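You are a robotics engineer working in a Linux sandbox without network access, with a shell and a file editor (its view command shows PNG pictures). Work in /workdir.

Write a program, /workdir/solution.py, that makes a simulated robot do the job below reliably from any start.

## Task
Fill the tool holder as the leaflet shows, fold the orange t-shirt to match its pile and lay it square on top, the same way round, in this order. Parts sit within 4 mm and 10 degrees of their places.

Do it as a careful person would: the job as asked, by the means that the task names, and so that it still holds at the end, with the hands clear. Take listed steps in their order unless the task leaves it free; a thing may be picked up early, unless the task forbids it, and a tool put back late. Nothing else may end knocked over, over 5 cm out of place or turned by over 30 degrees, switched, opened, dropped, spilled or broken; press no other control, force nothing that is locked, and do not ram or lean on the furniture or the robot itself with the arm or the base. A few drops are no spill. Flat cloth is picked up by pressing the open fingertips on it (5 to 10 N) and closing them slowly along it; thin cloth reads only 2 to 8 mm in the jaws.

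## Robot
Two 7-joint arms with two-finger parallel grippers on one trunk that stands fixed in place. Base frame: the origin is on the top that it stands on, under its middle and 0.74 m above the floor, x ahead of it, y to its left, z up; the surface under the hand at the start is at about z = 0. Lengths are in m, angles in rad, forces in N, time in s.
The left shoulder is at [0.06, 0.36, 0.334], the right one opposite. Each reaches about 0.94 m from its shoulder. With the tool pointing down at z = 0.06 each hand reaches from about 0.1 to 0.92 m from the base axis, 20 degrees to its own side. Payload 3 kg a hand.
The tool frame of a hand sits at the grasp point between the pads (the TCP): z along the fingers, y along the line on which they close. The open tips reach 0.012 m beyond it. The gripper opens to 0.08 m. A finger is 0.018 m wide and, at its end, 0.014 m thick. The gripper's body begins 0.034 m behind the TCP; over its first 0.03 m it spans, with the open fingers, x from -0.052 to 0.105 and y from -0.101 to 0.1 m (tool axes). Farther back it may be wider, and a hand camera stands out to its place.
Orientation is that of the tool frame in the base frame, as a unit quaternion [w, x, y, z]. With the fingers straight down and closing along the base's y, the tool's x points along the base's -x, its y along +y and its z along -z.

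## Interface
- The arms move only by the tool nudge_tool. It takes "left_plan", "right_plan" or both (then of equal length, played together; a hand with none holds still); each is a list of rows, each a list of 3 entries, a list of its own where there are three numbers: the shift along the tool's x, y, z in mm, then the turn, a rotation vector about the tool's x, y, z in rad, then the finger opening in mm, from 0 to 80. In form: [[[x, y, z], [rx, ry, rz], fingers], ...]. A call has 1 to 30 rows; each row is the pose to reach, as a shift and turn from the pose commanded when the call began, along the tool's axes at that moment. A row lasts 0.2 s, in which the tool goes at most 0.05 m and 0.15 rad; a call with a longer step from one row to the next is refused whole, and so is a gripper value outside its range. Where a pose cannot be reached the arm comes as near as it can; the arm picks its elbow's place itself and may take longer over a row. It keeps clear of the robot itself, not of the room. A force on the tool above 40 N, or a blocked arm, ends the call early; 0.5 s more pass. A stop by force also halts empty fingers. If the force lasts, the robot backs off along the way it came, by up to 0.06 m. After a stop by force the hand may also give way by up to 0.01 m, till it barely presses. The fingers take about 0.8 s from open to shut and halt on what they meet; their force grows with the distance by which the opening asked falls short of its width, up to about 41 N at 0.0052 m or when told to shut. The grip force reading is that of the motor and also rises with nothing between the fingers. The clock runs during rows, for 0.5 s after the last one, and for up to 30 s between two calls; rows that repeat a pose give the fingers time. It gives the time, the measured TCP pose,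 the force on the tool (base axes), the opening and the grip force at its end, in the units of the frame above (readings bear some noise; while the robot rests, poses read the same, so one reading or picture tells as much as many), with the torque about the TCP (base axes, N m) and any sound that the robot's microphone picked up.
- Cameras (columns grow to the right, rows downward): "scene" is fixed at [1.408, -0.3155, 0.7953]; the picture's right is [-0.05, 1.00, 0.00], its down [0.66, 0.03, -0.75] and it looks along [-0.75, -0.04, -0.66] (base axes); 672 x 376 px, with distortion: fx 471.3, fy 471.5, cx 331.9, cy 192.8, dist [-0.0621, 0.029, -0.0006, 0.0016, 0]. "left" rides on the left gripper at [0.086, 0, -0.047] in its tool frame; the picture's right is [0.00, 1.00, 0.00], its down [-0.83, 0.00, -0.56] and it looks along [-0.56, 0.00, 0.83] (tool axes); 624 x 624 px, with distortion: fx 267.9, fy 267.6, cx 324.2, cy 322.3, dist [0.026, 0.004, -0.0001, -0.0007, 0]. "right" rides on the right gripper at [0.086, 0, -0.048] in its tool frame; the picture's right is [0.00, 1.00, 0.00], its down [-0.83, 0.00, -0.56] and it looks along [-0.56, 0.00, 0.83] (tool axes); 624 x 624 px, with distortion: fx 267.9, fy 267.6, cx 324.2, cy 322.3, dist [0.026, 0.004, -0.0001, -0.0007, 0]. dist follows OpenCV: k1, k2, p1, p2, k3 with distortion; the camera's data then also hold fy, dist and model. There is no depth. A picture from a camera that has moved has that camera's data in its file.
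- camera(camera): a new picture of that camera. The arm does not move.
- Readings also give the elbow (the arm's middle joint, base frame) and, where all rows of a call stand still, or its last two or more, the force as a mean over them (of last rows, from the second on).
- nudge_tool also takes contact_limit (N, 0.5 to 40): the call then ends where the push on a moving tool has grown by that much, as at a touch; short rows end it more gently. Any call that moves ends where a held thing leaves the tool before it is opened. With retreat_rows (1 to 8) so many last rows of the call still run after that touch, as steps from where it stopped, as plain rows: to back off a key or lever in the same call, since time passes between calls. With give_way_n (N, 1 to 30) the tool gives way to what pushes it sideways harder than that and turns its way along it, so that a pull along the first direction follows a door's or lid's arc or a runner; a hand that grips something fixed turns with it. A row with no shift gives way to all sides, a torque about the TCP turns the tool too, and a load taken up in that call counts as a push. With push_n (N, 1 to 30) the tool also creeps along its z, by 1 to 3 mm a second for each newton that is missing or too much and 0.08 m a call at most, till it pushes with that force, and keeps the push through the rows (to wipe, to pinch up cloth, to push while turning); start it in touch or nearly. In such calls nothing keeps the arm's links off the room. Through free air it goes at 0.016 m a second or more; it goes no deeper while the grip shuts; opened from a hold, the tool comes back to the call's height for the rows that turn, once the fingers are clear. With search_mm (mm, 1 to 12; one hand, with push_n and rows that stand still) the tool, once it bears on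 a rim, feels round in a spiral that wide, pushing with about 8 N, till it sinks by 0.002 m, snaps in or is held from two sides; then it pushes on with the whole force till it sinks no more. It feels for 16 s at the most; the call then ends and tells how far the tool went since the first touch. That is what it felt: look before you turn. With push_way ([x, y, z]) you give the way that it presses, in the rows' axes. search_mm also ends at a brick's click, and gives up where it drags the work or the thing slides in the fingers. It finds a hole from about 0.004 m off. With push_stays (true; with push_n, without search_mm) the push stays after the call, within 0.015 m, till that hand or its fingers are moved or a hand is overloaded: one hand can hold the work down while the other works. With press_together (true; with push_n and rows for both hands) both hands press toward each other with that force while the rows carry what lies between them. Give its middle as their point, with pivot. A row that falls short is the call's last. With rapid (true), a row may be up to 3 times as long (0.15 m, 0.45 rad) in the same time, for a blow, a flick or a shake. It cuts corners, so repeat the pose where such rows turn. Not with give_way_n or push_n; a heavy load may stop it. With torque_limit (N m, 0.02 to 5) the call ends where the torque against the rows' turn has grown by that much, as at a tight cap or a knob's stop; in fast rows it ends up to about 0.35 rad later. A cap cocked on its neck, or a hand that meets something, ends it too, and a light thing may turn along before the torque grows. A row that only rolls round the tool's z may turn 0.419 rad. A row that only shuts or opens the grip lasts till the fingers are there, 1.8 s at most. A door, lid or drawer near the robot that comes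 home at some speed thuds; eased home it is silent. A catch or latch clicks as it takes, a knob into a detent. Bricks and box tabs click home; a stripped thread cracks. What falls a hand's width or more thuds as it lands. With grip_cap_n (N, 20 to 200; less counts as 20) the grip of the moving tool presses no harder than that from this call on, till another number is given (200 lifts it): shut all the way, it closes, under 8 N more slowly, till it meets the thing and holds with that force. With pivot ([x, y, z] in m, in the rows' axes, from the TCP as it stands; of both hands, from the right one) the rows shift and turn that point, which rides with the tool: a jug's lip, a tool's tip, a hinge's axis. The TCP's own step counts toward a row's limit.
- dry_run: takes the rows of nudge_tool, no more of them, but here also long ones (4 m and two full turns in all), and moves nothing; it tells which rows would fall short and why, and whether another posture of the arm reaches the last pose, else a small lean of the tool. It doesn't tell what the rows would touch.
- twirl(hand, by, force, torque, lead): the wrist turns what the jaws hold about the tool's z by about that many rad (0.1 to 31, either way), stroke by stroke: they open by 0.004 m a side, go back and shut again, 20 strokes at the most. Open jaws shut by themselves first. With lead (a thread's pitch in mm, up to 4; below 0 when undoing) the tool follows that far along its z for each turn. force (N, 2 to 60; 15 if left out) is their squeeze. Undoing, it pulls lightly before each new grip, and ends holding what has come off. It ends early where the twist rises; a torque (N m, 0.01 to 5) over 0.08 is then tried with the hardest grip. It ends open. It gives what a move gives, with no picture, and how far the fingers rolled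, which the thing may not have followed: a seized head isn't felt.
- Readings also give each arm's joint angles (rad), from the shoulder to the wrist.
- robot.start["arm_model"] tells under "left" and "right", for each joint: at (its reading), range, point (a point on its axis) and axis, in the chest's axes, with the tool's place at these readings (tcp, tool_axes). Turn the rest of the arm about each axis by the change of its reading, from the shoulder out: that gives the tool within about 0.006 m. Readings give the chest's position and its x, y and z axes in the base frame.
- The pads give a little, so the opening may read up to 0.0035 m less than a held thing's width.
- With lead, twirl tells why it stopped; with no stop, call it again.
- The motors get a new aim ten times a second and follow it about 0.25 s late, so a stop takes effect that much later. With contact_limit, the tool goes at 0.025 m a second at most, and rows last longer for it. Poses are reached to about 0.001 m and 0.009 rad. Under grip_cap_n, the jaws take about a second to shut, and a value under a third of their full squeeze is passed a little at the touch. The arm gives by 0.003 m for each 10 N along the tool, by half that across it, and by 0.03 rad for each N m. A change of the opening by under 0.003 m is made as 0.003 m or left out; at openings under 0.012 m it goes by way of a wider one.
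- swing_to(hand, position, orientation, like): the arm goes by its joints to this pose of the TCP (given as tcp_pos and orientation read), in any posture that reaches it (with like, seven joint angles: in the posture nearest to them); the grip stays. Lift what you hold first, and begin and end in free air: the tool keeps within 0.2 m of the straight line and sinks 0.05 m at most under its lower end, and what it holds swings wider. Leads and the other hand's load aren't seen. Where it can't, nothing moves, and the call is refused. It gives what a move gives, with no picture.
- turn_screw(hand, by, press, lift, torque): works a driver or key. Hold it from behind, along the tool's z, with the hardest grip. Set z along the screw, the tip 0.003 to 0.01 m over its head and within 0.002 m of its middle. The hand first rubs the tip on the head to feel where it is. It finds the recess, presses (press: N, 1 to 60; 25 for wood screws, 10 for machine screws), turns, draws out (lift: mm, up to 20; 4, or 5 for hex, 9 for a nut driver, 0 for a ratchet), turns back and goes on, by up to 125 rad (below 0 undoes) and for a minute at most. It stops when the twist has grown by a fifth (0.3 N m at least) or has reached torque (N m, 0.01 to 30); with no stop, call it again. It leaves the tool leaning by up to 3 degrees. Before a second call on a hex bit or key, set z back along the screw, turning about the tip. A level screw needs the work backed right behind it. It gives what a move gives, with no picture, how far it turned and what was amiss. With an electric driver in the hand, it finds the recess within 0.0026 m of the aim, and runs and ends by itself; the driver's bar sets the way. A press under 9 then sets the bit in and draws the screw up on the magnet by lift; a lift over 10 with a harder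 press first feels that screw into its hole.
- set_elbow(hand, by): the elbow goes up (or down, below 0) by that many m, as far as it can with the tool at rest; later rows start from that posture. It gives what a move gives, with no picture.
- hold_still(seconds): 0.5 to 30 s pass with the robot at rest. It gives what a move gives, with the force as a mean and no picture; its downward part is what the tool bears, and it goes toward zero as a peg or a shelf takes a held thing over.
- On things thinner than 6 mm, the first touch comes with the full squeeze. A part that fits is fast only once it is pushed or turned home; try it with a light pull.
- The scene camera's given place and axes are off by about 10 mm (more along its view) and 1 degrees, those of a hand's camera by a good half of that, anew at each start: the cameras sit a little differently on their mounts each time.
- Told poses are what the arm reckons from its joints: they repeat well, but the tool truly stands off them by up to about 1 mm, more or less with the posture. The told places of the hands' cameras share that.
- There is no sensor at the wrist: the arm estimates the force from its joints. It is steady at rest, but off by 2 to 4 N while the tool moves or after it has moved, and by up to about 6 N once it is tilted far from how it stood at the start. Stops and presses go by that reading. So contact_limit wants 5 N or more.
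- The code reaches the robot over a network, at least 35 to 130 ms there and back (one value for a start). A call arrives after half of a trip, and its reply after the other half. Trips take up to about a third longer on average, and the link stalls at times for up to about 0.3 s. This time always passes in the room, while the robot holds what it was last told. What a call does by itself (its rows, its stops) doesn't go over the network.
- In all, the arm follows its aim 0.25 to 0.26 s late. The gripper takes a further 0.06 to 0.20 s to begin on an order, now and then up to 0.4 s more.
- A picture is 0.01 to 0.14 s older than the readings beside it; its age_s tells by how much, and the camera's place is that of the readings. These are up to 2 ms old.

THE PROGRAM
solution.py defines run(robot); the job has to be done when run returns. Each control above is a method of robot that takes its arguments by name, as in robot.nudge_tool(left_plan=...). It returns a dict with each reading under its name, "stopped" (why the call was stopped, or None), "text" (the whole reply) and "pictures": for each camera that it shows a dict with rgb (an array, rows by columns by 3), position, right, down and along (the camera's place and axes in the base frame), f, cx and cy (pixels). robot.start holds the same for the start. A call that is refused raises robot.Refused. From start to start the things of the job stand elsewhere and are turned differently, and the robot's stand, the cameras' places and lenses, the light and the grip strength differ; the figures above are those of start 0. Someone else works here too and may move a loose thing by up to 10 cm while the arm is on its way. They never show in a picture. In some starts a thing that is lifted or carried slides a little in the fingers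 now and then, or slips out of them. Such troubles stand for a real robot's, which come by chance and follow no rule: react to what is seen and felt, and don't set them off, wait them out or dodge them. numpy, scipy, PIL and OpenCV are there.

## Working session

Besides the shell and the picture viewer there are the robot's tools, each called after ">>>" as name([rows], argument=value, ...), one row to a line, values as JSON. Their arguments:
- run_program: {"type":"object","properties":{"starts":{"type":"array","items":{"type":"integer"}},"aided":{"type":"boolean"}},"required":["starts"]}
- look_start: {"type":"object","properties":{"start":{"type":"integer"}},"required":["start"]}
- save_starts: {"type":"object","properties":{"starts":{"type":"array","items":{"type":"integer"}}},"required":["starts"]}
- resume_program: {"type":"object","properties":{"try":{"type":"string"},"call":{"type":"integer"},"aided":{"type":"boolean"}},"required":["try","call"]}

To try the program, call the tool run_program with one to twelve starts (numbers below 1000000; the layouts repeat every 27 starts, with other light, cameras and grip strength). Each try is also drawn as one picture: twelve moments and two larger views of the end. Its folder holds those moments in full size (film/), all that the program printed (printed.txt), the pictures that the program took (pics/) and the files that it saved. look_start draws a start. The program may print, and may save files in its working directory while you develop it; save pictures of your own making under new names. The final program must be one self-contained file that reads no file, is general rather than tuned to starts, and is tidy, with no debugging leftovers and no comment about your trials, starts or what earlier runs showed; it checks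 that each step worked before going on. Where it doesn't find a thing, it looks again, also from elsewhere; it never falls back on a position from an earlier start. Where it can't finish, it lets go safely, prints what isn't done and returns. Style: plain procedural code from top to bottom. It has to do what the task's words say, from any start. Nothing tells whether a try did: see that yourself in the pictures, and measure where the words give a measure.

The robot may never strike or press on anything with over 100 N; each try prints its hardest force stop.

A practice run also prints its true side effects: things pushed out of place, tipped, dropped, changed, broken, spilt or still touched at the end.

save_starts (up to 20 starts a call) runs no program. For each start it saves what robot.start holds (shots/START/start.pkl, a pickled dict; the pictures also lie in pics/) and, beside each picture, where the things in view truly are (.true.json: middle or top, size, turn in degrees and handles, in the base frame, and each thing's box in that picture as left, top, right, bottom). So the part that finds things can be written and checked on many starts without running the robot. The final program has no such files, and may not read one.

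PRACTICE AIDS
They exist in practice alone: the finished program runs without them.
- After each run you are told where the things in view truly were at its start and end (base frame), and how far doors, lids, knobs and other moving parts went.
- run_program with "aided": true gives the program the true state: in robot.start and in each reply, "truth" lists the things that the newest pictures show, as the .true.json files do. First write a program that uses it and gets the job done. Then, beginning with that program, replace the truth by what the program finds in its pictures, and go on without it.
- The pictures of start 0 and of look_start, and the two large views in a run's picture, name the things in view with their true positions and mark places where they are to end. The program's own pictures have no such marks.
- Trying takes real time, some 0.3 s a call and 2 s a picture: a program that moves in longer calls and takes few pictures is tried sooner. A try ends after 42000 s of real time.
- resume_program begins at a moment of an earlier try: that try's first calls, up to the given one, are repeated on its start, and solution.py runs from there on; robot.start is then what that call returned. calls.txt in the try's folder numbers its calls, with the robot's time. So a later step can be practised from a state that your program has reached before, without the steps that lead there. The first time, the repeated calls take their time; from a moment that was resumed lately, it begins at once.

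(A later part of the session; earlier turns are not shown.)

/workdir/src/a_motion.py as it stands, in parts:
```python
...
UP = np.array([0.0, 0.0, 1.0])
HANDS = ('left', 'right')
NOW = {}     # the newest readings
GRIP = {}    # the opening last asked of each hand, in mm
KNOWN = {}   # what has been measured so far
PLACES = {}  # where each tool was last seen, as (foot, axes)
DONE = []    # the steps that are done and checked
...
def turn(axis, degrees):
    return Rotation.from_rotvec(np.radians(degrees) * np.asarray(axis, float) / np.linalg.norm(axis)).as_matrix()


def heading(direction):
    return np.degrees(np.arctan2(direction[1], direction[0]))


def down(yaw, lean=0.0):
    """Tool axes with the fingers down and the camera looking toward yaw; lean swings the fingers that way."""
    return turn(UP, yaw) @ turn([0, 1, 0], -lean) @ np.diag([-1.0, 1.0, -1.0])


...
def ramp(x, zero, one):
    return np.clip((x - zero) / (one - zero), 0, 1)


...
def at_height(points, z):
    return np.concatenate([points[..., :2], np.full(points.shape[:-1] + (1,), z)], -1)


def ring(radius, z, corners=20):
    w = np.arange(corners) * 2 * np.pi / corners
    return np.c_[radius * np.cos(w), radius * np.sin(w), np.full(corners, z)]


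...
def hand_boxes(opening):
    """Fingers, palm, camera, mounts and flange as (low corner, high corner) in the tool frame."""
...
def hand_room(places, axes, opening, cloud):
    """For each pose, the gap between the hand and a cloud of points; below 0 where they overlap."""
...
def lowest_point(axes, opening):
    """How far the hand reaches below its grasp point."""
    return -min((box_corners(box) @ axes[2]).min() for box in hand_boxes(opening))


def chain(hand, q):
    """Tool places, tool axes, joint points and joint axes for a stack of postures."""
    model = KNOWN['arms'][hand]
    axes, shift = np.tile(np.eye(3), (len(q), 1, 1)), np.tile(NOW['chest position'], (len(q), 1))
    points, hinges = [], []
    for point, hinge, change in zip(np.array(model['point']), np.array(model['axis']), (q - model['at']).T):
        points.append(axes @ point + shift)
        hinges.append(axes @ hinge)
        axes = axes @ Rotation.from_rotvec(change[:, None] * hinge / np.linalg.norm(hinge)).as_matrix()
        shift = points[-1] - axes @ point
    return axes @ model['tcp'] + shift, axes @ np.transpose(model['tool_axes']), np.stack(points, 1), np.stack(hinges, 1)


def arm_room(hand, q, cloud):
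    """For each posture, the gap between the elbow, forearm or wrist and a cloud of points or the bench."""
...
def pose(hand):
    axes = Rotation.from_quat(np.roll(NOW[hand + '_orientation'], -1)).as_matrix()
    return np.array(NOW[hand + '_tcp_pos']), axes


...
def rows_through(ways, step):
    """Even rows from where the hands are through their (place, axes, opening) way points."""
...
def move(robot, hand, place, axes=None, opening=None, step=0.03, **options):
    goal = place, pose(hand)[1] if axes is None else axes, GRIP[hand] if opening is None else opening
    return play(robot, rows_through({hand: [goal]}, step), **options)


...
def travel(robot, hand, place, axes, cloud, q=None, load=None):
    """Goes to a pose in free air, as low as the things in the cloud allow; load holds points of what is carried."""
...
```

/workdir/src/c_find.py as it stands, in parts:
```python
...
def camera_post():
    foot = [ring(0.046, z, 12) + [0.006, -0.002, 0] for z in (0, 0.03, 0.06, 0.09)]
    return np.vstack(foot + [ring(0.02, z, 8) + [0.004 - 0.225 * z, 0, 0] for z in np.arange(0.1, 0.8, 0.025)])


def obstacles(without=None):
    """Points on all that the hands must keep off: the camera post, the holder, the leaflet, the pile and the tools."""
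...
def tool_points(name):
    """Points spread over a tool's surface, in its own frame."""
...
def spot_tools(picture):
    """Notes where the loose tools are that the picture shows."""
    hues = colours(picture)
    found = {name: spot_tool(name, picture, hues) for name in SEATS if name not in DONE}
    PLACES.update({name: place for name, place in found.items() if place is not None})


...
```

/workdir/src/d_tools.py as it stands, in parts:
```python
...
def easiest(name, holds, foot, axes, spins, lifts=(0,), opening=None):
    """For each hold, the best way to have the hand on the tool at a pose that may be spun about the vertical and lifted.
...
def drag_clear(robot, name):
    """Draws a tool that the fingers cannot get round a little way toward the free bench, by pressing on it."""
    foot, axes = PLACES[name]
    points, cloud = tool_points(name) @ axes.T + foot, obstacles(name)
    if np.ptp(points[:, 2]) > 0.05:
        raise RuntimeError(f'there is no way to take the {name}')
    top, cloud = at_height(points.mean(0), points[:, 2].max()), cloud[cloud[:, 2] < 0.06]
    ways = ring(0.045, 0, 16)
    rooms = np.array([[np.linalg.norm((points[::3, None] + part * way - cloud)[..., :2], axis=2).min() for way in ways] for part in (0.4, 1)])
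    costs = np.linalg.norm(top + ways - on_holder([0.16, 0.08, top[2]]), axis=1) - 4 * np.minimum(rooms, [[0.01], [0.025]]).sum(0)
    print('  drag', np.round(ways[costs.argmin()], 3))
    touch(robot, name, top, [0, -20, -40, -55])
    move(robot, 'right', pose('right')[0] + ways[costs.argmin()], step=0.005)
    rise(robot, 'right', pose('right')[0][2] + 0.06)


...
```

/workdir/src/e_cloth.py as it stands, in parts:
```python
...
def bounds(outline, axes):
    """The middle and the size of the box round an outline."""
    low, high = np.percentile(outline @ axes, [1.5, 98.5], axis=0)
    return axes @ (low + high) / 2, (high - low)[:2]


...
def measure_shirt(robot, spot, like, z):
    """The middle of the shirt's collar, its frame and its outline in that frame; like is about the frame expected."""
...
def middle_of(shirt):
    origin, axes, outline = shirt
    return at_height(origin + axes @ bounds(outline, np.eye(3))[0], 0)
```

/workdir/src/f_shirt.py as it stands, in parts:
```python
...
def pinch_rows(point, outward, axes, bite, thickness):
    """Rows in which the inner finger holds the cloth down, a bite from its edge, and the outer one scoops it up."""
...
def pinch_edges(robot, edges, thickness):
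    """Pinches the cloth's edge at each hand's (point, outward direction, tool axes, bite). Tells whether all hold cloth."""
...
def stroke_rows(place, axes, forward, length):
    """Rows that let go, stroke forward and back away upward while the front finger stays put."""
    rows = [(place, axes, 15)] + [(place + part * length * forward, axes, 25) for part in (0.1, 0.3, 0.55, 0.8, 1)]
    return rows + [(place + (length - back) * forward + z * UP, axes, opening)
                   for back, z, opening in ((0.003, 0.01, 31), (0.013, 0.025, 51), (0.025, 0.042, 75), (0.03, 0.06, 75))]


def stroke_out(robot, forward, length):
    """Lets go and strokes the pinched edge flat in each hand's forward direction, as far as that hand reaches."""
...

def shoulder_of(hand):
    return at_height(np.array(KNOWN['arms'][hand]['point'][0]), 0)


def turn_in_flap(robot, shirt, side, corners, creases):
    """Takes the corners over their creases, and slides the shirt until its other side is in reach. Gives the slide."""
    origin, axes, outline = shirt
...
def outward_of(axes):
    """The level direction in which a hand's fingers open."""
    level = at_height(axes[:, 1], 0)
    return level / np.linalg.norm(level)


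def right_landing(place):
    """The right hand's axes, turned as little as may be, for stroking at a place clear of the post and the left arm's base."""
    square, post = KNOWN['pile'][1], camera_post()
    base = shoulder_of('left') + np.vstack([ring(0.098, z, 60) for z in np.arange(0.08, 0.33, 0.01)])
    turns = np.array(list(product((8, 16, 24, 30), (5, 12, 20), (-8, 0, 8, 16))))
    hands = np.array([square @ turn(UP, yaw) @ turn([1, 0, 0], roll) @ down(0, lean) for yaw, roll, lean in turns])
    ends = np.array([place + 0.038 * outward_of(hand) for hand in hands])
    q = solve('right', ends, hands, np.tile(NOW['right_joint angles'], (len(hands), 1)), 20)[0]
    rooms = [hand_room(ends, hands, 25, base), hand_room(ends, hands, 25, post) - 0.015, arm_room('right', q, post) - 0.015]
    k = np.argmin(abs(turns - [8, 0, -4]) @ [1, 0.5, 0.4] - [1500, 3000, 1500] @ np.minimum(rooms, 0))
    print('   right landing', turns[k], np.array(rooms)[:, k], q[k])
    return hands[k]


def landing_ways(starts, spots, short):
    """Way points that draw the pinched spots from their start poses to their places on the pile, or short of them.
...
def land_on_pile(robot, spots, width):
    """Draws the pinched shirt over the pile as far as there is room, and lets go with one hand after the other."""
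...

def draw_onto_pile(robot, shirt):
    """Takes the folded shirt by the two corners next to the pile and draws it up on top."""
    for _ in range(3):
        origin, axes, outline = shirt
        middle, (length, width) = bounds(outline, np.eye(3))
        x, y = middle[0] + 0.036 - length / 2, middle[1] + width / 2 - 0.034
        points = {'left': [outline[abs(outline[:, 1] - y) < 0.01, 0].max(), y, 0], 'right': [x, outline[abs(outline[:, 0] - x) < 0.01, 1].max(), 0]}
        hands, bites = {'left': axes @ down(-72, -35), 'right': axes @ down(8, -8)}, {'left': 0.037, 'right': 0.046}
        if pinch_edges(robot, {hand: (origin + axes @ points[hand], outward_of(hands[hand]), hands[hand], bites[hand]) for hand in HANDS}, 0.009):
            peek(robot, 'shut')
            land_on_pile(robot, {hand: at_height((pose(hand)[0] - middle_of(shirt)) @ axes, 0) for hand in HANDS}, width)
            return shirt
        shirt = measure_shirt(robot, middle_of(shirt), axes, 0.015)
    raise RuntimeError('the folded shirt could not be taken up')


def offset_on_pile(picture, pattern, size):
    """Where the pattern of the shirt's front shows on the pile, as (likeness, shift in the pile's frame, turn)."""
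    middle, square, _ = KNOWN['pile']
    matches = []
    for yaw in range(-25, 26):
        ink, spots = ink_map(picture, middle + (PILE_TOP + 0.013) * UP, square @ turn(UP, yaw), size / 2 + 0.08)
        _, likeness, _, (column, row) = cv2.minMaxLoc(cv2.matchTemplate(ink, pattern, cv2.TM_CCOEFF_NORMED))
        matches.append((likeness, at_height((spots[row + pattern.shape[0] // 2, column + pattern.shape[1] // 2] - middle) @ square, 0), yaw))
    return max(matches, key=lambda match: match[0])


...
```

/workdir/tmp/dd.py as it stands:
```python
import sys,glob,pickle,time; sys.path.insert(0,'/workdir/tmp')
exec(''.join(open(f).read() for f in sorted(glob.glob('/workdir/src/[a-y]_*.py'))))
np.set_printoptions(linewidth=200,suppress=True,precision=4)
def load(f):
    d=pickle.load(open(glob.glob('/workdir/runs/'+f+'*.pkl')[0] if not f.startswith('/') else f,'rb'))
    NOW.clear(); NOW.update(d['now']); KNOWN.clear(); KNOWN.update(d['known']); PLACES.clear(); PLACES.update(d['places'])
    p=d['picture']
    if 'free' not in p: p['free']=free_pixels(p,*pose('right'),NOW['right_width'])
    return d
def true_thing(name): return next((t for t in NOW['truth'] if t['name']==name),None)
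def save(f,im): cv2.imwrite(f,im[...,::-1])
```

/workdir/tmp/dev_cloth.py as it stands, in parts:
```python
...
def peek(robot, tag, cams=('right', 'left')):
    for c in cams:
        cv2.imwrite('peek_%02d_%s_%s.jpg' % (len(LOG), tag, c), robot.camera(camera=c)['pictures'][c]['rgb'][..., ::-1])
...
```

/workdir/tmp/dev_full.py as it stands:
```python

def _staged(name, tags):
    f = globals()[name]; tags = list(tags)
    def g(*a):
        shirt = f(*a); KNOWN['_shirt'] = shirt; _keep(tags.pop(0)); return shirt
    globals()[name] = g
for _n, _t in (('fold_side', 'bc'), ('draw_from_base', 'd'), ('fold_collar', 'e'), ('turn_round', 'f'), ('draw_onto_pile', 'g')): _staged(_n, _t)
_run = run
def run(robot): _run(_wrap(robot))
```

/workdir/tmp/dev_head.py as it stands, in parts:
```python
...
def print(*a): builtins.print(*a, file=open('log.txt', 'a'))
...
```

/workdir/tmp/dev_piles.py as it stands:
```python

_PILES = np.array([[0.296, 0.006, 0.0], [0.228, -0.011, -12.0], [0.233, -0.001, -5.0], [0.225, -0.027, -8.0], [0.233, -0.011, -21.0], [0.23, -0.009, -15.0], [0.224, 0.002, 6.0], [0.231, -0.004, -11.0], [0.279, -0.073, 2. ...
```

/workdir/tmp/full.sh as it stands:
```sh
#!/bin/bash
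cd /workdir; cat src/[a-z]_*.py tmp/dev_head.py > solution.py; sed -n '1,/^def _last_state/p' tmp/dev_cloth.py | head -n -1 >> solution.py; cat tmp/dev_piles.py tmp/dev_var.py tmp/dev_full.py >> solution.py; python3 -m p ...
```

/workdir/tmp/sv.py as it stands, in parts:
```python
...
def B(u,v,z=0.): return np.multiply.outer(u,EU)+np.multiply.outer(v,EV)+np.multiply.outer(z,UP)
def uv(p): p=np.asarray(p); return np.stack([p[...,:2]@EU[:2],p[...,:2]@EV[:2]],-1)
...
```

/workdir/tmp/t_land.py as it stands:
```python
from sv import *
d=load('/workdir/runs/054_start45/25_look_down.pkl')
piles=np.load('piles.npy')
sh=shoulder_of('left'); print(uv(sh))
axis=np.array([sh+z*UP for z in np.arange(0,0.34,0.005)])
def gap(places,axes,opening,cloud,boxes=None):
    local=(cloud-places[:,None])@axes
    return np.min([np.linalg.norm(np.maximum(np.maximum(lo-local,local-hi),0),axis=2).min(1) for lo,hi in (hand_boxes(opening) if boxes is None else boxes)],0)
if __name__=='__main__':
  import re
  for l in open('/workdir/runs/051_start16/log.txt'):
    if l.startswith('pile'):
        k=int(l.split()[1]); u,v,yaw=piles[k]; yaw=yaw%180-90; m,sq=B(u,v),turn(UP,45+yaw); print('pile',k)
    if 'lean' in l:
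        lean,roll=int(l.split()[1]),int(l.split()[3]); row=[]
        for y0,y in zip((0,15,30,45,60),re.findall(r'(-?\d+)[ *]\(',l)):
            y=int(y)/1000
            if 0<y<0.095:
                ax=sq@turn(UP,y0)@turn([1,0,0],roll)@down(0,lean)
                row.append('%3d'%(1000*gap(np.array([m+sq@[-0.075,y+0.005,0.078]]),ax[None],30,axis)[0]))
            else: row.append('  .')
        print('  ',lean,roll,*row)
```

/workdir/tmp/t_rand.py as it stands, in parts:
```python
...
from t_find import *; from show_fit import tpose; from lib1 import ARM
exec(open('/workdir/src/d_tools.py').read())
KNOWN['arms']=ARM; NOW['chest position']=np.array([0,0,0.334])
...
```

View /workdir/tmp/o.png

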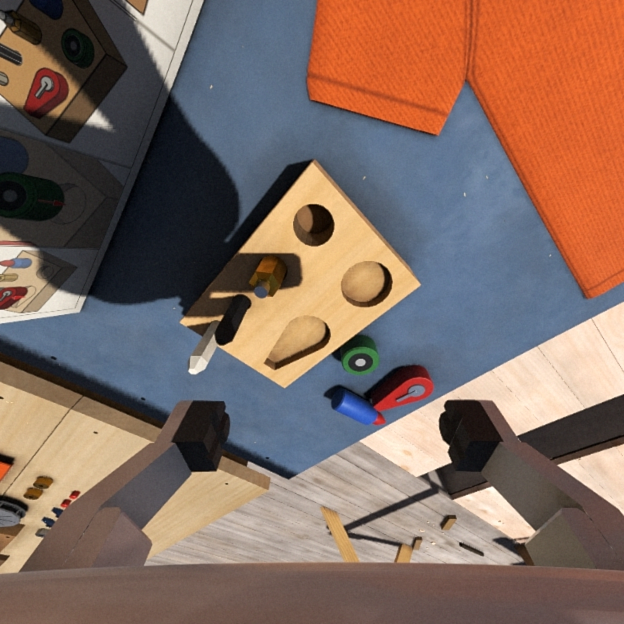

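```bash
cd /workdir; python3 - <<'E'
s=open('src/f_shirt.py').read()
old=s[s.index("    rooms = [hand_room(ends, hands, 25, base)"):s.index("    print('   right landing'")]
s=s.replace(old,"""    rooms = [hand_room(ends, hands, 25, base), arm_room('right', q, shoulder_of('left')[None] + NOW['chest position']) - 0.132,
             hand_room(ends, hands, 25, post) - 0.015, arm_room('right', q, post) - 0.02]
    k = np.argmin(abs(turns - [8, 0, -4]) @ [1, 0.5, 0.4] - [1500, 1500, 3000, 1500] @ np.minimum(rooms, 0))
""")
s=s.replace("for stroking at a place clear of the post and the left arm's base.","for stroking at a place clear of the post and the left arm.")
s=s.replace('''def shoulder_of(hand):
    return at_height(np.array(KNOWN['arms'][hand]['point'][0]), 0)


''','')
old=s[s.index("def draw_onto_pile("):s.index("def offset_on_pile(")]
s=s.replace(old,'''def draw_onto_pile(robot, shirt):
    """Takes the folded shirt by the two corners next to the pile and draws it up on top."""
    for bite, least in ((VAR['bite'], 0.0068), (0.058, 0.0062), (0.058, 0.003)):
        origin, axes, outline = shirt
        middle, (length, width) = bounds(outline, np.eye(3))
        x, y = middle[0] + 0.036 - length / 2, middle[1] + width / 2 - 0.034
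        points = {'left': [outline[abs(outline[:, 1] - y) < 0.01, 0].max(), y, 0], 'right': [x, outline[abs(outline[:, 0] - x) < 0.01, 1].max(), 0]}
        hands, bites = {'left': axes @ down(-72, -35), 'right': axes @ down(8, -8)}, {'left': 0.037, 'right': bite}
        outward = {hand: outward_of(hands[hand]) for hand in HANDS}
        if pinch_edges(robot, {hand: (origin + axes @ points[hand], outward[hand], hands[hand], bites[hand]) for hand in HANDS}, 0.009):
            peek(robot, 'shut')
            if NOW['right_width'] > least:
                land_on_pile(robot, {hand: at_height((pose(hand)[0] - middle_of(shirt)) @ axes, 0) for hand in HANDS}, width)
                return shirt
            for hand in HANDS:  # too thin a pinch has missed the lower half
                move(robot, hand, pose(hand)[0] + 0.011 * UP)
                stroke_out(robot, {hand: outward[hand]}, 0.04)
        shirt = measure_shirt(robot, middle_of(shirt), axes, 0.015)
    raise RuntimeError('the folded shirt could not be taken up')


''')
open('src/f_shirt.py','w').write(s)

s=open('src/a_motion.py').read()
s=s.replace('''def chain(hand, q):''','''def shoulder_of(hand):
    """The spot on the bench under an arm's shoulder."""
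    return at_height(np.array(KNOWN['arms'][hand]['point'][0]), 0)


def chain(hand, q):''')
open('src/a_motion.py','w').write(s)

s=open('src/d_tools.py').read()
old=s[s.index("    top, cloud = at_height(points.mean(0)"):s.index("    ways = ring(0.045, 0, 16)")]
s=s.replace(old,"""    crest, cloud = points[points[:, 2] > points[:, 2].max() - 0.003], cloud[cloud[:, 2] < 0.06]
    middle, reaches = crest.mean(0), np.linalg.norm(crest - shoulder_of('right'), axis=1)
    top = at_height(middle + ramp(reaches.mean(), 0.85, 0.9) * 0.85 * (crest[reaches.argmin()] - middle), crest[:, 2].max())
""")
open('src/d_tools.py','w').write(s)
E
cat > tmp/dev_var.py <<'E'

VAR = {}
_measure_pile = measure_pile
def measure_pile(robot):
    _measure_pile(robot)
    k = int(np.linalg.norm((_PILES - np.r_[uv(KNOWN['pile'][0]), heading(KNOWN['pile'][1][:, 0]) - 45]) * [1, 1, 0.003], axis=1).argmin())
    if not VAR:
        VAR.update(bow=0.5 if k % 2 else 0.7, bite=0.052)
        print('VAR', k, VAR)
_check = check_on_pile
def check_on_pile(robot, shirt):
    try: _check(robot, shirt)
    finally:
        m, sq, _ = KNOWN['pile']
        for tag, (x, y, yaw) in (('side', (0.05, -0.13, 100)),):
            travel(robot, 'right', m + sq @ [x, y, 0.17], sq @ down(yaw, 25), obstacles()); peek(robot, tag, ('right',))
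E
cd tmp; cat > t_far2.py <<'E'
from sv import *
d=load('/workdir/runs/056_start49/14_look_round.pkl'); DONE[:]=d['done']
spot_tools(d['picture'])
name='chalk flask'; foot,axes=PLACES[name]; points=tool_points(name)@axes.T+foot
crest = points[points[:, 2] > points[:, 2].max() - 0.003]
middle, reaches = crest.mean(0), np.linalg.norm(crest - shoulder_of('right'), axis=1)
top = at_height(middle + ramp(reaches.mean(), 0.85, 0.9) * 0.85 * (crest[reaches.argmin()] - middle), crest[:, 2].max())
print(middle,top,reaches.mean(),reaches.min(),foot)
leans=[0,-20,-40,-55]
hands=np.array([down(0,l) for l in leans]); offs=np.array([lowest_point(h,0)*UP for h in hands])
print(easiest(name,(offs,hands),top,np.eye(3),range(0,360,15),opening=0)[0])
E
python3 t_far2.py
cat > t_land6.py <<'E'
from t_land import *
def surface(opening):
    return np.vstack([np.array(np.meshgrid(*[np.linspace(a,b,2+int((b-a)/0.015)) for a,b in zip(lo,hi)])).reshape(3,-1).T for lo,hi in hand_boxes(opening)])
post=camera_post()
GRIP.update(left=0,right=0)
def setp(h,p,a): NOW[h+'_tcp_pos']=p; NOW[h+'_orientation']=np.roll(Rotation.from_matrix(a).as_quat(),1)
def check(tag,paths):
    n=len(next(iter(paths.values()))); P={h:paths.get(h,[(*pose(h),GRIP[h])]*n) for h in HANDS}
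    g=np.array([[gap(r[0][None],r[1][None],r[2],surface(l[2])@l[1].T+l[0])[0],gap(r[0][None],r[1][None],r[2],post)[0],gap(r[0][None],r[1][None],r[2],axis)[0]] for l,r in zip(P['left'],P['right'])])
    for h in HANDS: setp(h,*P[h][-1][:2]); GRIP[h]=P[h][-1][2]
    return '%s %s'%(tag,np.round(1000*g.min(0)).astype(int))
for k in (18,11,4,5,0,12,1,2,17,6,9,10,21,16,25):
    u,v,yaw=piles[k]; yaw=yaw%180-90; m,sq=B(u,v),turn(UP,45+yaw); KNOWN['pile']=m,sq,None
    c=m-0.33*sq[:,1]; hands={'left':sq@down(-72,-35),'right':sq@down(8,-8)}
    pin={'left':pinch_rows(c+sq@[0.119,0.071,0],outward_of(hands['left']),hands['left'],0.037,0.009),'right':pinch_rows(c+sq@[-0.083,0.105,0],outward_of(hands['right']),hands['right'],0.052,0.009)}
    out=[check('pinch',pin)]
    NOW['right_joint angles']=[0.9,0.05,0.0,2.8,0.05,0.4,0.1]
    spots={h:at_height((pose(h)[0]-c)@sq,0) for h in HANDS}
    short=max(0.111+0.104-(sh-m)@sq[:,1],0)
    out+=[check('land',rows_through(landing_ways({h:pose(h) for h in HANDS},spots,short),0.02))]
    out+=[check('ls',{'left':stroke_rows(*pose('left'),sq[:,0],0.04)})]
    out+=[check('lo',rows_through({'left':[(pose('left')[0]+sq@[0.1,-0.15,0.05],pose('left')[1],75)]},0.03))]
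    out+=[check('rs',{'right':stroke_rows(*pose('right'),outward_of(pose('right')[1]),0.04)})]
    out+=[check('ro',rows_through({'right':[(pose('right')[0]+sq@[0.06,-0.1,0.05],pose('right')[1],75)]},0.03))]
    print(k,round(short,3),*out)
print(spots)
E
python3 t_land6.py
```

```text
[ 0.9553 -0.3792  0.0354] [ 0.9359 -0.3974  0.036 ] 0.8963550236803138 0.8724385727890329 [ 0.9351 -0.4057  0.018 ]
[126.5817  26.221    0.132    0.8181]
[0.297  0.2121]
   right landing [16 20  0] [-0.0048  0.0155  0.0501  0.0194] [1.3229 0.4873 0.3009 2.2636 0.5486 0.1669 0.3254]
18 0.0 pinch [ 22  64 336] land [ 16  44 104] ls [ 17  50 104] lo [ 37  50 104] rs [139  50  91] ro [ 75  79 106]
   right landing [24 20  0] [0.0036 0.0109 0.0398 0.0424] [1.2543 0.4893 0.3152 2.2317 0.5359 0.2854 0.0738]
11 0.006 pinch [ 22 100 330] land [ 16  49 108] ls [ 16  51 108] lo [ 25  51 108] rs [130  51 102] ro [ 63  97 111]
   right landing [24 12  0] [0.0042 0.001  0.0346 0.0151] [1.3625 0.4566 0.2071 2.2622 0.2308 0.3024 0.4889]
4 0 pinch [ 22  79 351] land [ 16  41 112] ls [ 20  43 112] lo [ 32  43 112] rs [141  43 102] ro [ 67  82 116]
   right landing [ 8 12  0] [-0.0012  0.0111  0.0447  0.0021] [1.4081 0.4402 0.1713 2.2997 0.2357 0.2501 0.6701]
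5 0 pinch [ 22  94 355] land [ 16  38 112] ls [ 24  39 112] lo [ 49  39 112] rs [164  39  92] ro [ 89  73 113]
   right landing [16 12  8] [0.0048 0.0137 0.0484 0.0221] [1.3251 0.4702 0.1973 2.2751 0.2154 0.1934 0.2347]
0 0.009 pinch [ 22 179 330] land [ 16  64 111] ls [ 31  64 111] lo [ 58  64 111] rs [168  64 103] ro [ 91 105 111]
   right landing [16  5  8] [ 0.0067 -0.0018  0.0342  0.0029] [ 1.4758  0.4572  0.0624  2.2626 -0.1059  0.2594  0.6584]
12 0.005 pinch [ 22 148 333] land [ 16  49 110] ls [ 36  50 110] lo [ 62  50 110] rs [176  50 105] ro [ 92  93 110]
   right landing [ 8 12 -8] [-0.0006  0.0028  0.0326  0.0301] [1.3106 0.4454 0.2462 2.2533 0.3471 0.4215 0.4854]
1 0 pinch [ 22 103 358] land [ 14  42 118] ls [ 14  42 118] lo [ 29  42 118] rs [147  42  95] ro [ 76  75 118]
   right landing [ 8 12 -8] [0.0081 0.0001 0.025  0.0278] [1.3061 0.4429 0.2581 2.252  0.3244 0.4533 0.3945]
2 0 pinch [ 22 119 351] land [ 14  40 127] ls [ 14  40 127] lo [ 29  40 127] rs [147  40 107] ro [ 76  76 125]
   right landing [16 20  8] [-0.0004  0.0343  0.0292  0.0074] [ 1.2744  0.4688  0.3105  2.3494  0.6081 -0.0113  0.2283]
17 0 pinch [ 22 112 367] land [ 16  33 118] ls [ 27  39 118] lo [ 55  39 118] rs [159  39  90] ro [ 88  80 125]
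   right landing [ 8  5 -8] [0.0265 0.009  0.0161 0.0018] [1.3104 0.3886 0.2521 2.3159 0.0986 0.5291 0.4251]
6 0.014 pinch [ 22 144 353] land [ 16  35 156] ls [ 20  35 156] lo [ 31  35 156] rs [153  34 132] ro [ 84  64 151]
   right landing [ 8 12 -8] [0.0624 0.0526 0.0069 0.0023] [1.2481 0.3236 0.2761 2.4321 0.3358 0.488  0.0077]
9 0.012 pinch [ 22 180 373] land [ 14  37 198] ls [ 14  37 198] lo [ 29  37 198] rs [147  25 179] ro [ 76  85 194]
   right landing [ 8 12 -8] [0.0441 0.0331 0.0133 0.0067] [1.2701 0.3648 0.2761 2.3711 0.333  0.478  0.1331]
10 0.001 pinch [ 22 166 369] land [ 14  33 174] ls [ 14  33 174] lo [ 29  33 174] rs [147  31 158] ro [ 76  72 170]
   right landing [ 8  5 -8] [0.0136 0.0108 0.0193 0.0156] [1.3046 0.3968 0.2257 2.3067 0.1515 0.4957 0.606 ]
21 0 pinch [ 22 131 388] land [ 16  35 139] ls [ 20  35 139] lo [ 31  35 139] rs [153  35 114] ro [ 84  68 142]
   right landing [ 8  5 -8] [0.0579 0.0405 0.0163 0.0023] [1.2527 0.3258 0.2486 2.4125 0.075  0.5297 0.1636]
16 0.007 pinch [ 22 209 378] land [ 16  41 186] ls [ 20  41 186] lo [ 31  41 186] rs [153  34 167] ro [ 84  97 187]
   right landing [ 8  5 -8] [0.023  0.0375 0.0335 0.0773] [1.2054 0.4079 0.1707 2.2639 0.1239 0.5732 0.2919]
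25 0 pinch [ 22 243 421] land [ 16  78 161] ls [ 20  78 161] lo [ 31  78 161] rs [153  68 128] ro [ 84 135 166]
{'left': array([0.0838, 0.0596, 0.    ]), 'right': array([-0.0758,  0.0535,  0.    ])}
```

```bash
cd /workdir; tmp/full.sh
```

```text
(no output)
```

>>> run_program(starts=[72,92,58,54,59,55,60,63,71,66])

```text
start 72: the program ran to its end; ended at 507 s after 325 calls; force stops 0; side effects: none; picture: runs/060_start72/film.png
truly, at the start (base frame, m): chalk reel middle [0.895, -0.321, 0.016], turned 125.0 degrees; pocket tape middle [0.823, -0.41, 0.015], turned 141.0 degrees; plumb bob middle [0.765, -0.347, 0.013], turned 135.0 degrees; white crayon middle [0.736, -0.306, 0.009], turned 141.0 degrees; black crayon middle [0.704, -0.221, 0.009], turned 107.0 degrees; chalk flask middle [0.907, -0.448, 0.051], turned 128.0 degrees; orange t-shirt middle [0.418, -0.19, 0.002], its own corners (two of the hem, then the upper outer ends) [[0.473, 0.122, 0.002], [0.73, -0.136, 0.003], [0.522, -0.474, 0.003], [0.134, -0.086, 0.003]], the middle of its top edge [0.259, -0.349, 0.002], 100% lying open; tool holder leaflet middle [0.608, -0.782, 0.133], turned 136.0 degrees
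truly, at the end (base frame, m): chalk reel middle [0.765, -0.497, 0.053], turned 136.0 degrees; pocket tape middle [0.687, -0.417, 0.052], turned 48.0 degrees; plumb bob middle [0.667, -0.513, 0.049], turned -29.0 degrees; white crayon middle [0.739, -0.583, 0.064], turned -8.0 degrees; black crayon middle [0.706, -0.55, 0.064], turned -11.0 degrees; chalk flask middle [0.625, -0.47, 0.059], turned 99.0 degrees; orange t-shirt middle [0.153, 0.172, 0.054], its own corners (two of the hem, then the upper outer ends) [[0.064, 0.112, 0.056], [0.05, 0.155, 0.055], [0.119, 0.241, 0.053], [0.105, 0.195, 0.061]], the middle of its top edge [0.047, 0.128, 0.051], 26% lying open; folded orange t-shirt middle [0.156, 0.168, 0.031], turned 115.0 degrees; folded orange t-shirt middle [0.16, 0.164, 0.01], turned 112.0 degrees

start 92: the program ran to its end; ended at 511 s after 323 calls; force stops 0; side effects: none; picture: runs/060_start92/film.png
truly, at the start (base frame, m): chalk reel middle [0.9, -0.365, 0.016], turned 123.0 degrees; pocket tape middle [0.798, -0.385, 0.015], turned 141.0 degrees; plumb bob middle [0.785, -0.292, 0.013], turned 140.0 degrees; white crayon middle [0.729, -0.274, 0.009], turned 132.0 degrees; black crayon middle [0.624, -0.295, 0.009], turned 116.0 degrees; chalk flask middle [0.878, -0.486, 0.051], turned 130.0 degrees; orange t-shirt middle [0.418, -0.19, 0.002], its own corners (two of the hem, then the upper outer ends) [[0.473, 0.122, 0.002], [0.73, -0.136, 0.003], [0.522, -0.474, 0.003], [0.134, -0.086, 0.003]], the middle of its top edge [0.26, -0.349, 0.002], 100% lying open
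truly, at the end (base frame, m): chalk reel middle [0.765, -0.497, 0.053], turned 135.0 degrees; pocket tape middle [0.686, -0.417, 0.052], turned -58.0 degrees; plumb bob middle [0.668, -0.511, 0.049], turned 2.0 degrees; white crayon middle [0.739, -0.584, 0.064], turned -3.0 degrees; black crayon middle [0.706, -0.551, 0.064], turned -11.0 degrees; chalk flask middle [0.627, -0.471, 0.059], turned 110.0 degrees; orange t-shirt middle [0.18, 0.186, 0.053], its own corners (two of the hem, then the upper outer ends) [[0.086, 0.11, 0.058], [0.072, 0.154, 0.051], [0.181, 0.133, 0.053], [0.129, 0.222, 0.055]], the middle of its top edge [0.078, 0.142, 0.052], 26% lying open; folded orange t-shirt middle [0.176, 0.186, 0.031], turned 120.0 degrees; folded orange t-shirt middle [0.178, 0.186, 0.01], turned 117.0 degrees

start 58: the program ran to its end; ended at 558 s after 342 calls; force stops 0; side effects: none; picture: runs/060_start58/film.png
truly, at the start (base frame, m): chalk reel middle [0.917, -0.369, 0.016], turned 139.0 degrees; pocket tape middle [0.826, -0.398, 0.015], turned 112.0 degrees; plumb bob middle [0.774, -0.309, 0.013], turned 143.0 degrees; white crayon middle [0.713, -0.285, 0.009], turned 137.0 degrees; black crayon middle [0.685, -0.227, 0.009], turned 123.0 degrees; chalk flask middle [0.882, -0.496, 0.051], turned 157.0 degrees; orange t-shirt middle [0.418, -0.19, 0.002], its own corners (two of the hem, then the upper outer ends) [[0.473, 0.122, 0.002], [0.73, -0.136, 0.003], [0.522, -0.474, 0.003], [0.134, -0.086, 0.003]], the middle of its top edge [0.26, -0.349, 0.002], 100% lying open; tool holder leaflet middle [0.478, -0.733, 0.133], turned 142.0 degrees
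truly, at the end (base frame, m): chalk reel middle [0.765, -0.496, 0.053], turned 135.0 degrees; pocket tape middle [0.686, -0.418, 0.052], turned -25.0 degrees; plumb bob middle [0.668, -0.511, 0.049], turned -30.0 degrees; white crayon middle [0.739, -0.583, 0.064], turned -19.0 degrees; black crayon middle [0.706, -0.55, 0.064], turned -12.0 degrees; chalk flask middle [0.626, -0.471, 0.059], turned 105.0 degrees; orange t-shirt middle [0.174, 0.161, 0.054], its own corners (two of the hem, then the upper outer ends) [[0.079, 0.094, 0.057], [0.069, 0.144, 0.051], [0.166, 0.223, 0.05], [0.196, 0.112, 0.051]], the middle of its top edge [0.067, 0.12, 0.051], 27% lying open; folded orange t-shirt middle [0.173, 0.157, 0.031], turned 114.0 degrees; folded orange t-shirt middle [0.179, 0.153, 0.01], turned 111.0 degrees

start 54: the program ran to its end; ended at 492 s after 319 calls; force stops 0; side effects: none; picture: runs/060_start54/film.png
truly, at the start (base frame, m): chalk reel middle [0.889, -0.318, 0.016], turned 146.0 degrees; pocket tape middle [0.819, -0.397, 0.015], turned 154.0 degrees; plumb bob middle [0.751, -0.326, 0.013], turned 144.0 degrees; white crayon middle [0.712, -0.28, 0.009], turned 130.0 degrees; black crayon middle [0.705, -0.201, 0.009], turned 123.0 degrees; chalk flask middle [0.895, -0.466, 0.051], turned 118.0 degrees; orange t-shirt middle [0.418, -0.19, 0.002], its own corners (two of the hem, then the upper outer ends) [[0.473, 0.122, 0.002], [0.73, -0.136, 0.003], [0.522, -0.474, 0.003], [0.134, -0.086, 0.003]], the middle of its top edge [0.26, -0.349, 0.002], 100% lying open; tool holder leaflet middle [0.633, -0.743, 0.133], turned 149.0 degrees
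truly, at the end (base frame, m): chalk reel middle [0.766, -0.497, 0.053], turned 135.0 degrees; pocket tape middle [0.686, -0.418, 0.052], turned 130.0 degrees; plumb bob middle [0.669, -0.513, 0.049], turned -43.0 degrees; white crayon middle [0.738, -0.583, 0.064], turned -19.0 degrees; black crayon middle [0.706, -0.55, 0.064], turned -3.0 degrees; chalk flask middle [0.626, -0.47, 0.059], turned 88.0 degrees; orange t-shirt middle [0.218, 0.212, 0.054], its own corners (two of the hem, then the upper outer ends) [[0.166, 0.115, 0.049], [0.125, 0.161, 0.058], [0.154, 0.253, 0.056], [0.249, 0.156, 0.05]], the middle of its top edge [0.129, 0.141, 0.049], 27% lying open; folded orange t-shirt middle [0.205, 0.213, 0.031], turned 136.0 degrees; folded orange t-shirt middle [0.209, 0.213, 0.01], turned 133.0 degrees

start 59: the program ran to its end; ended at 509 s after 322 calls; force stops 0; side effects: none; picture: runs/060_start59/film.png
truly, at the start (base frame, m): chalk reel middle [0.891, -0.337, 0.016], turned 147.0 degrees; pocket tape middle [0.812, -0.389, 0.015], turned 144.0 degrees; plumb bob middle [0.76, -0.316, 0.013], turned 138.0 degrees; white crayon middle [0.713, -0.276, 0.009], turned 137.0 degrees; black crayon middle [0.634, -0.296, 0.009], turned 135.0 degrees; chalk flask middle [0.874, -0.427, 0.051], turned 129.0 degrees; orange t-shirt middle [0.418, -0.19, 0.002], its own corners (two of the hem, then the upper outer ends) [[0.473, 0.122, 0.002], [0.73, -0.136, 0.003], [0.522, -0.474, 0.003], [0.134, -0.086, 0.003]], the middle of its top edge [0.259, -0.349, 0.002], 100% lying open; tool holder leaflet middle [0.521, -0.744, 0.133], turned 118.0 degrees
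truly, at the end (base frame, m): chalk reel middle [0.765, -0.496, 0.053], turned 136.0 degrees; pocket tape middle [0.687, -0.418, 0.052], turned -58.0 degrees; plumb bob middle [0.669, -0.513, 0.049], turned -43.0 degrees; white crayon middle [0.74, -0.584, 0.064], turned -3.0 degrees; black crayon middle [0.707, -0.551, 0.064], turned -12.0 degrees; chalk flask middle [0.626, -0.471, 0.059], turned 101.0 degrees; orange t-shirt middle [0.169, 0.16, 0.053], its own corners (two of the hem, then the upper outer ends) [[0.083, 0.08, 0.057], [0.056, 0.133, 0.058], [0.162, 0.102, 0.053], [0.117, 0.186, 0.055]], the middle of its top edge [0.068, 0.119, 0.054], 27% lying open; folded orange t-shirt middle [0.169, 0.156, 0.031], turned 120.0 degrees; folded orange t-shirt middle [0.171, 0.156, 0.01], turned 118.0 degrees

start 55: the program ran to its end; ended at 537 s after 342 calls; force stops 0; side effects: none; picture: runs/060_start55/film.png
truly, at the start (base frame, m): chalk reel middle [0.921, -0.351, 0.016], turned 121.0 degrees; pocket tape middle [0.82, -0.408, 0.015], turned 146.0 degrees; plumb bob middle [0.765, -0.315, 0.013], turned 134.0 degrees; white crayon middle [0.716, -0.287, 0.009], turned 134.0 degrees; black crayon middle [0.665, -0.279, 0.009], turned 128.0 degrees; chalk flask middle [0.887, -0.477, 0.051], turned 122.0 degrees; orange t-shirt middle [0.418, -0.19, 0.002], its own corners (two of the hem, then the upper outer ends) [[0.473, 0.122, 0.002], [0.73, -0.136, 0.003], [0.522, -0.474, 0.003], [0.134, -0.086, 0.003]], the middle of its top edge [0.26, -0.349, 0.002], 100% lying open; tool holder leaflet middle [0.605, -0.711, 0.133], turned 139.0 degrees
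truly, at the end (base frame, m): chalk reel middle [0.765, -0.496, 0.053], turned 137.0 degrees; pocket tape middle [0.686, -0.417, 0.052], turned 51.0 degrees; plumb bob middle [0.667, -0.513, 0.049], turned -43.0 degrees; white crayon middle [0.74, -0.584, 0.064], turned -3.0 degrees; black crayon middle [0.706, -0.551, 0.064], turned -21.0 degrees; chalk flask middle [0.625, -0.471, 0.059], turned 90.0 degrees; orange t-shirt middle [0.174, 0.158, 0.052], its own corners (two of the hem, then the upper outer ends) [[0.095, 0.063, 0.054], [0.061, 0.117, 0.058], [0.181, 0.111, 0.049], [0.119, 0.177, 0.055]], the middle of its top edge [0.078, 0.098, 0.05], 28% lying open; folded orange t-shirt middle [0.169, 0.154, 0.031], turned 123.0 degrees; folded orange t-shirt middle [0.169, 0.156, 0.01], turned 121.0 degrees

start 60: the program ran to its end; ended at 557 s after 353 calls; force stops 0; side effects: none; picture: runs/060_start60/film.png
truly, at the start (base frame, m): chalk reel middle [0.949, -0.332, 0.016], turned 126.0 degrees; pocket tape middle [0.844, -0.376, 0.015], turned 126.0 degrees; plumb bob middle [0.795, -0.298, 0.013], turned 125.0 degrees; white crayon middle [0.74, -0.251, 0.009], turned 135.0 degrees; black crayon middle [0.676, -0.253, 0.009], turned 134.0 degrees; chalk flask middle [0.918, -0.465, 0.051], turned 134.0 degrees; orange t-shirt middle [0.453, -0.155, 0.002], its own corners (two of the hem, then the upper outer ends) [[0.508, 0.158, 0.002], [0.766, -0.1, 0.003], [0.558, -0.439, 0.003], [0.169, -0.051, 0.003]], the middle of its top edge [0.295, -0.313, 0.002], 100% lying open; tool holder leaflet middle [0.66, -0.696, 0.133], turned 141.0 degrees
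truly, at the end (base frame, m): chalk reel middle [0.801, -0.46, 0.053], turned 135.0 degrees; pocket tape middle [0.722, -0.383, 0.052], turned 26.0 degrees; plumb bob middle [0.704, -0.479, 0.048], turned -21.0 degrees; white crayon middle [0.775, -0.549, 0.064], turned -4.0 degrees; black crayon middle [0.741, -0.516, 0.064], turned -3.0 degrees; chalk flask middle [0.661, -0.436, 0.059], turned 86.0 degrees; orange t-shirt middle [0.17, 0.149, 0.053], its own corners (two of the hem, then the upper outer ends) [[0.133, 0.037, 0.049], [0.085, 0.08, 0.057], [0.114, 0.177, 0.051], [0.114, 0.151, 0.064]], the middle of its top edge [0.098, 0.061, 0.05], 27% lying open; folded orange t-shirt middle [0.154, 0.156, 0.031], turned 144.0 degrees; folded orange t-shirt middle [0.165, 0.146, 0.01], turned 142.0 degrees

start 63: the program ran to its end; ended at 564 s after 359 calls; force stops 0; side effects: none; picture: runs/060_start63/film.png
truly, at the start (base frame, m): chalk reel middle [0.866, -0.313, 0.016], turned 130.0 degrees; pocket tape middle [0.817, -0.407, 0.015], turned 144.0 degrees; plumb bob middle [0.759, -0.342, 0.013], turned 129.0 degrees; white crayon middle [0.686, -0.307, 0.009], turned 131.0 degrees; black crayon middle [0.668, -0.237, 0.009], turned 139.0 degrees; chalk flask middle [0.885, -0.483, 0.051], turned 151.0 degrees; orange t-shirt middle [0.418, -0.19, 0.002], its own corners (two of the hem, then the upper outer ends) [[0.473, 0.122, 0.002], [0.73, -0.136, 0.003], [0.522, -0.474, 0.003], [0.134, -0.086, 0.003]], the middle of its top edge [0.259, -0.349, 0.002], 100% lying open; tool holder leaflet middle [0.567, -0.733, 0.133], turned 127.0 degrees
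truly, at the end (base frame, m): chalk reel middle [0.765, -0.496, 0.053], turned 135.0 degrees; pocket tape middle [0.686, -0.418, 0.052], turned 50.0 degrees; plumb bob middle [0.669, -0.513, 0.049], turned -31.0 degrees; white crayon middle [0.739, -0.584, 0.064], turned -19.0 degrees; black crayon middle [0.706, -0.551, 0.064], turned -19.0 degrees; chalk flask middle [0.626, -0.47, 0.059], turned 116.0 degrees; orange t-shirt middle [0.173, 0.138, 0.053], its own corners (two of the hem, then the upper outer ends) [[0.13, 0.022, 0.047], [0.084, 0.059, 0.058], [0.203, 0.095, 0.051], [0.116, 0.136, 0.055]], the middle of its top edge [0.109, 0.048, 0.048], 27% lying open; folded orange t-shirt middle [0.168, 0.142, 0.031], turned 150.0 degrees; folded orange t-shirt middle [0.176, 0.136, 0.01], turned 147.0 degrees

start 71: the program ran to its end; ended at 531 s after 353 calls; force stops 0; side effects: none; picture: runs/060_start71/film.png
truly, at the start (base frame, m): chalk reel middle [0.902, -0.355, 0.016], turned 135.0 degrees; pocket tape middle [0.807, -0.401, 0.015], turned 124.0 degrees; plumb bob middle [0.761, -0.337, 0.013], turned 121.0 degrees; white crayon middle [0.692, -0.195, 0.009], turned 135.0 degrees; black crayon middle [0.705, -0.292, 0.009], turned 111.0 degrees; chalk flask middle [0.869, -0.451, 0.051], turned 156.0 degrees; orange t-shirt middle [0.418, -0.19, 0.002], its own corners (two of the hem, then the upper outer ends) [[0.473, 0.122, 0.002], [0.73, -0.136, 0.003], [0.522, -0.474, 0.003], [0.134, -0.086, 0.003]], the middle of its top edge [0.26, -0.349, 0.002], 100% lying open; folded orange t-shirt middle [0.202, 0.152, 0.031], turned 115.0 degrees; folded orange t-shirt middle [0.207, 0.149, 0.01], turned 113.0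 degrees
truly, at the end (base frame, m): chalk reel middle [0.765, -0.496, 0.053], turned 135.0 degrees; pocket tape middle [0.687, -0.417, 0.052], turned 22.0 degrees; plumb bob middle [0.667, -0.515, 0.049], turned -43.0 degrees; white crayon middle [0.739, -0.582, 0.064], turned -19.0 degrees; black crayon middle [0.706, -0.549, 0.064], turned -3.0 degrees; chalk flask middle [0.625, -0.47, 0.059], turned 136.0 degrees; orange t-shirt middle [0.203, 0.154, 0.053], its own corners (two of the hem, then the upper outer ends) [[0.112, 0.074, 0.049], [0.077, 0.147, 0.053], [0.194, 0.109, 0.047], [0.148, 0.192, 0.055]], the middle of its top edge [0.101, 0.129, 0.051], 28% lying open; folded orange t-shirt middle [0.202, 0.152, 0.031], turned 115.0 degrees; folded orange t-shirt middle [0.207, 0.149, 0.01], turned 113.0 degrees

start 66: the program ran to its end; ended at 508 s after 329 calls; force stops 0; side effects: none; picture: runs/060_start66/film.png
truly, at the start (base frame, m): chalk reel middle [0.878, -0.307, 0.016], turned 147.0 degrees; pocket tape middle [0.844, -0.413, 0.015], turned 114.0 degrees; plumb bob middle [0.743, -0.328, 0.013], turned 134.0 degrees; white crayon middle [0.683, -0.315, 0.009], turned 127.0 degrees; black crayon middle [0.712, -0.212, 0.009], turned 139.0 degrees; chalk flask middle [0.903, -0.454, 0.051], turned 130.0 degrees; orange t-shirt middle [0.418, -0.19, 0.002], its own corners (two of the hem, then the upper outer ends) [[0.473, 0.122, 0.002], [0.73, -0.136, 0.003], [0.522, -0.474, 0.003], [0.134, -0.086, 0.003]], the middle of its top edge [0.26, -0.349, 0.002], 100% lying open; tool holder leaflet middle [0.464, -0.712, 0.133], turned 142.0 degrees
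truly, at the end (base frame, m): chalk reel middle [0.766, -0.498, 0.053], turned 136.0 degrees; pocket tape middle [0.686, -0.417, 0.052], turned -146.0 degrees; plumb bob middle [0.669, -0.511, 0.049], turned -42.0 degrees; white crayon middle [0.739, -0.584, 0.064], turned -3.0 degrees; black crayon middle [0.706, -0.551, 0.064], turned -3.0 degrees; chalk flask middle [0.626, -0.471, 0.059], turned 92.0 degrees; orange t-shirt middle [0.202, 0.196, 0.053], its own corners (two of the hem, then the upper outer ends) [[0.136, 0.103, 0.05], [0.1, 0.144, 0.052], [0.153, 0.258, 0.052], [0.149, 0.208, 0.067]], the middle of its top edge [0.112, 0.126, 0.049], 27% lying open; folded orange t-shirt middle [0.192, 0.197, 0.031], turned 130.0 degrees; folded orange t-shirt middle [0.193, 0.2, 0.01], turned 127.0 degrees
```

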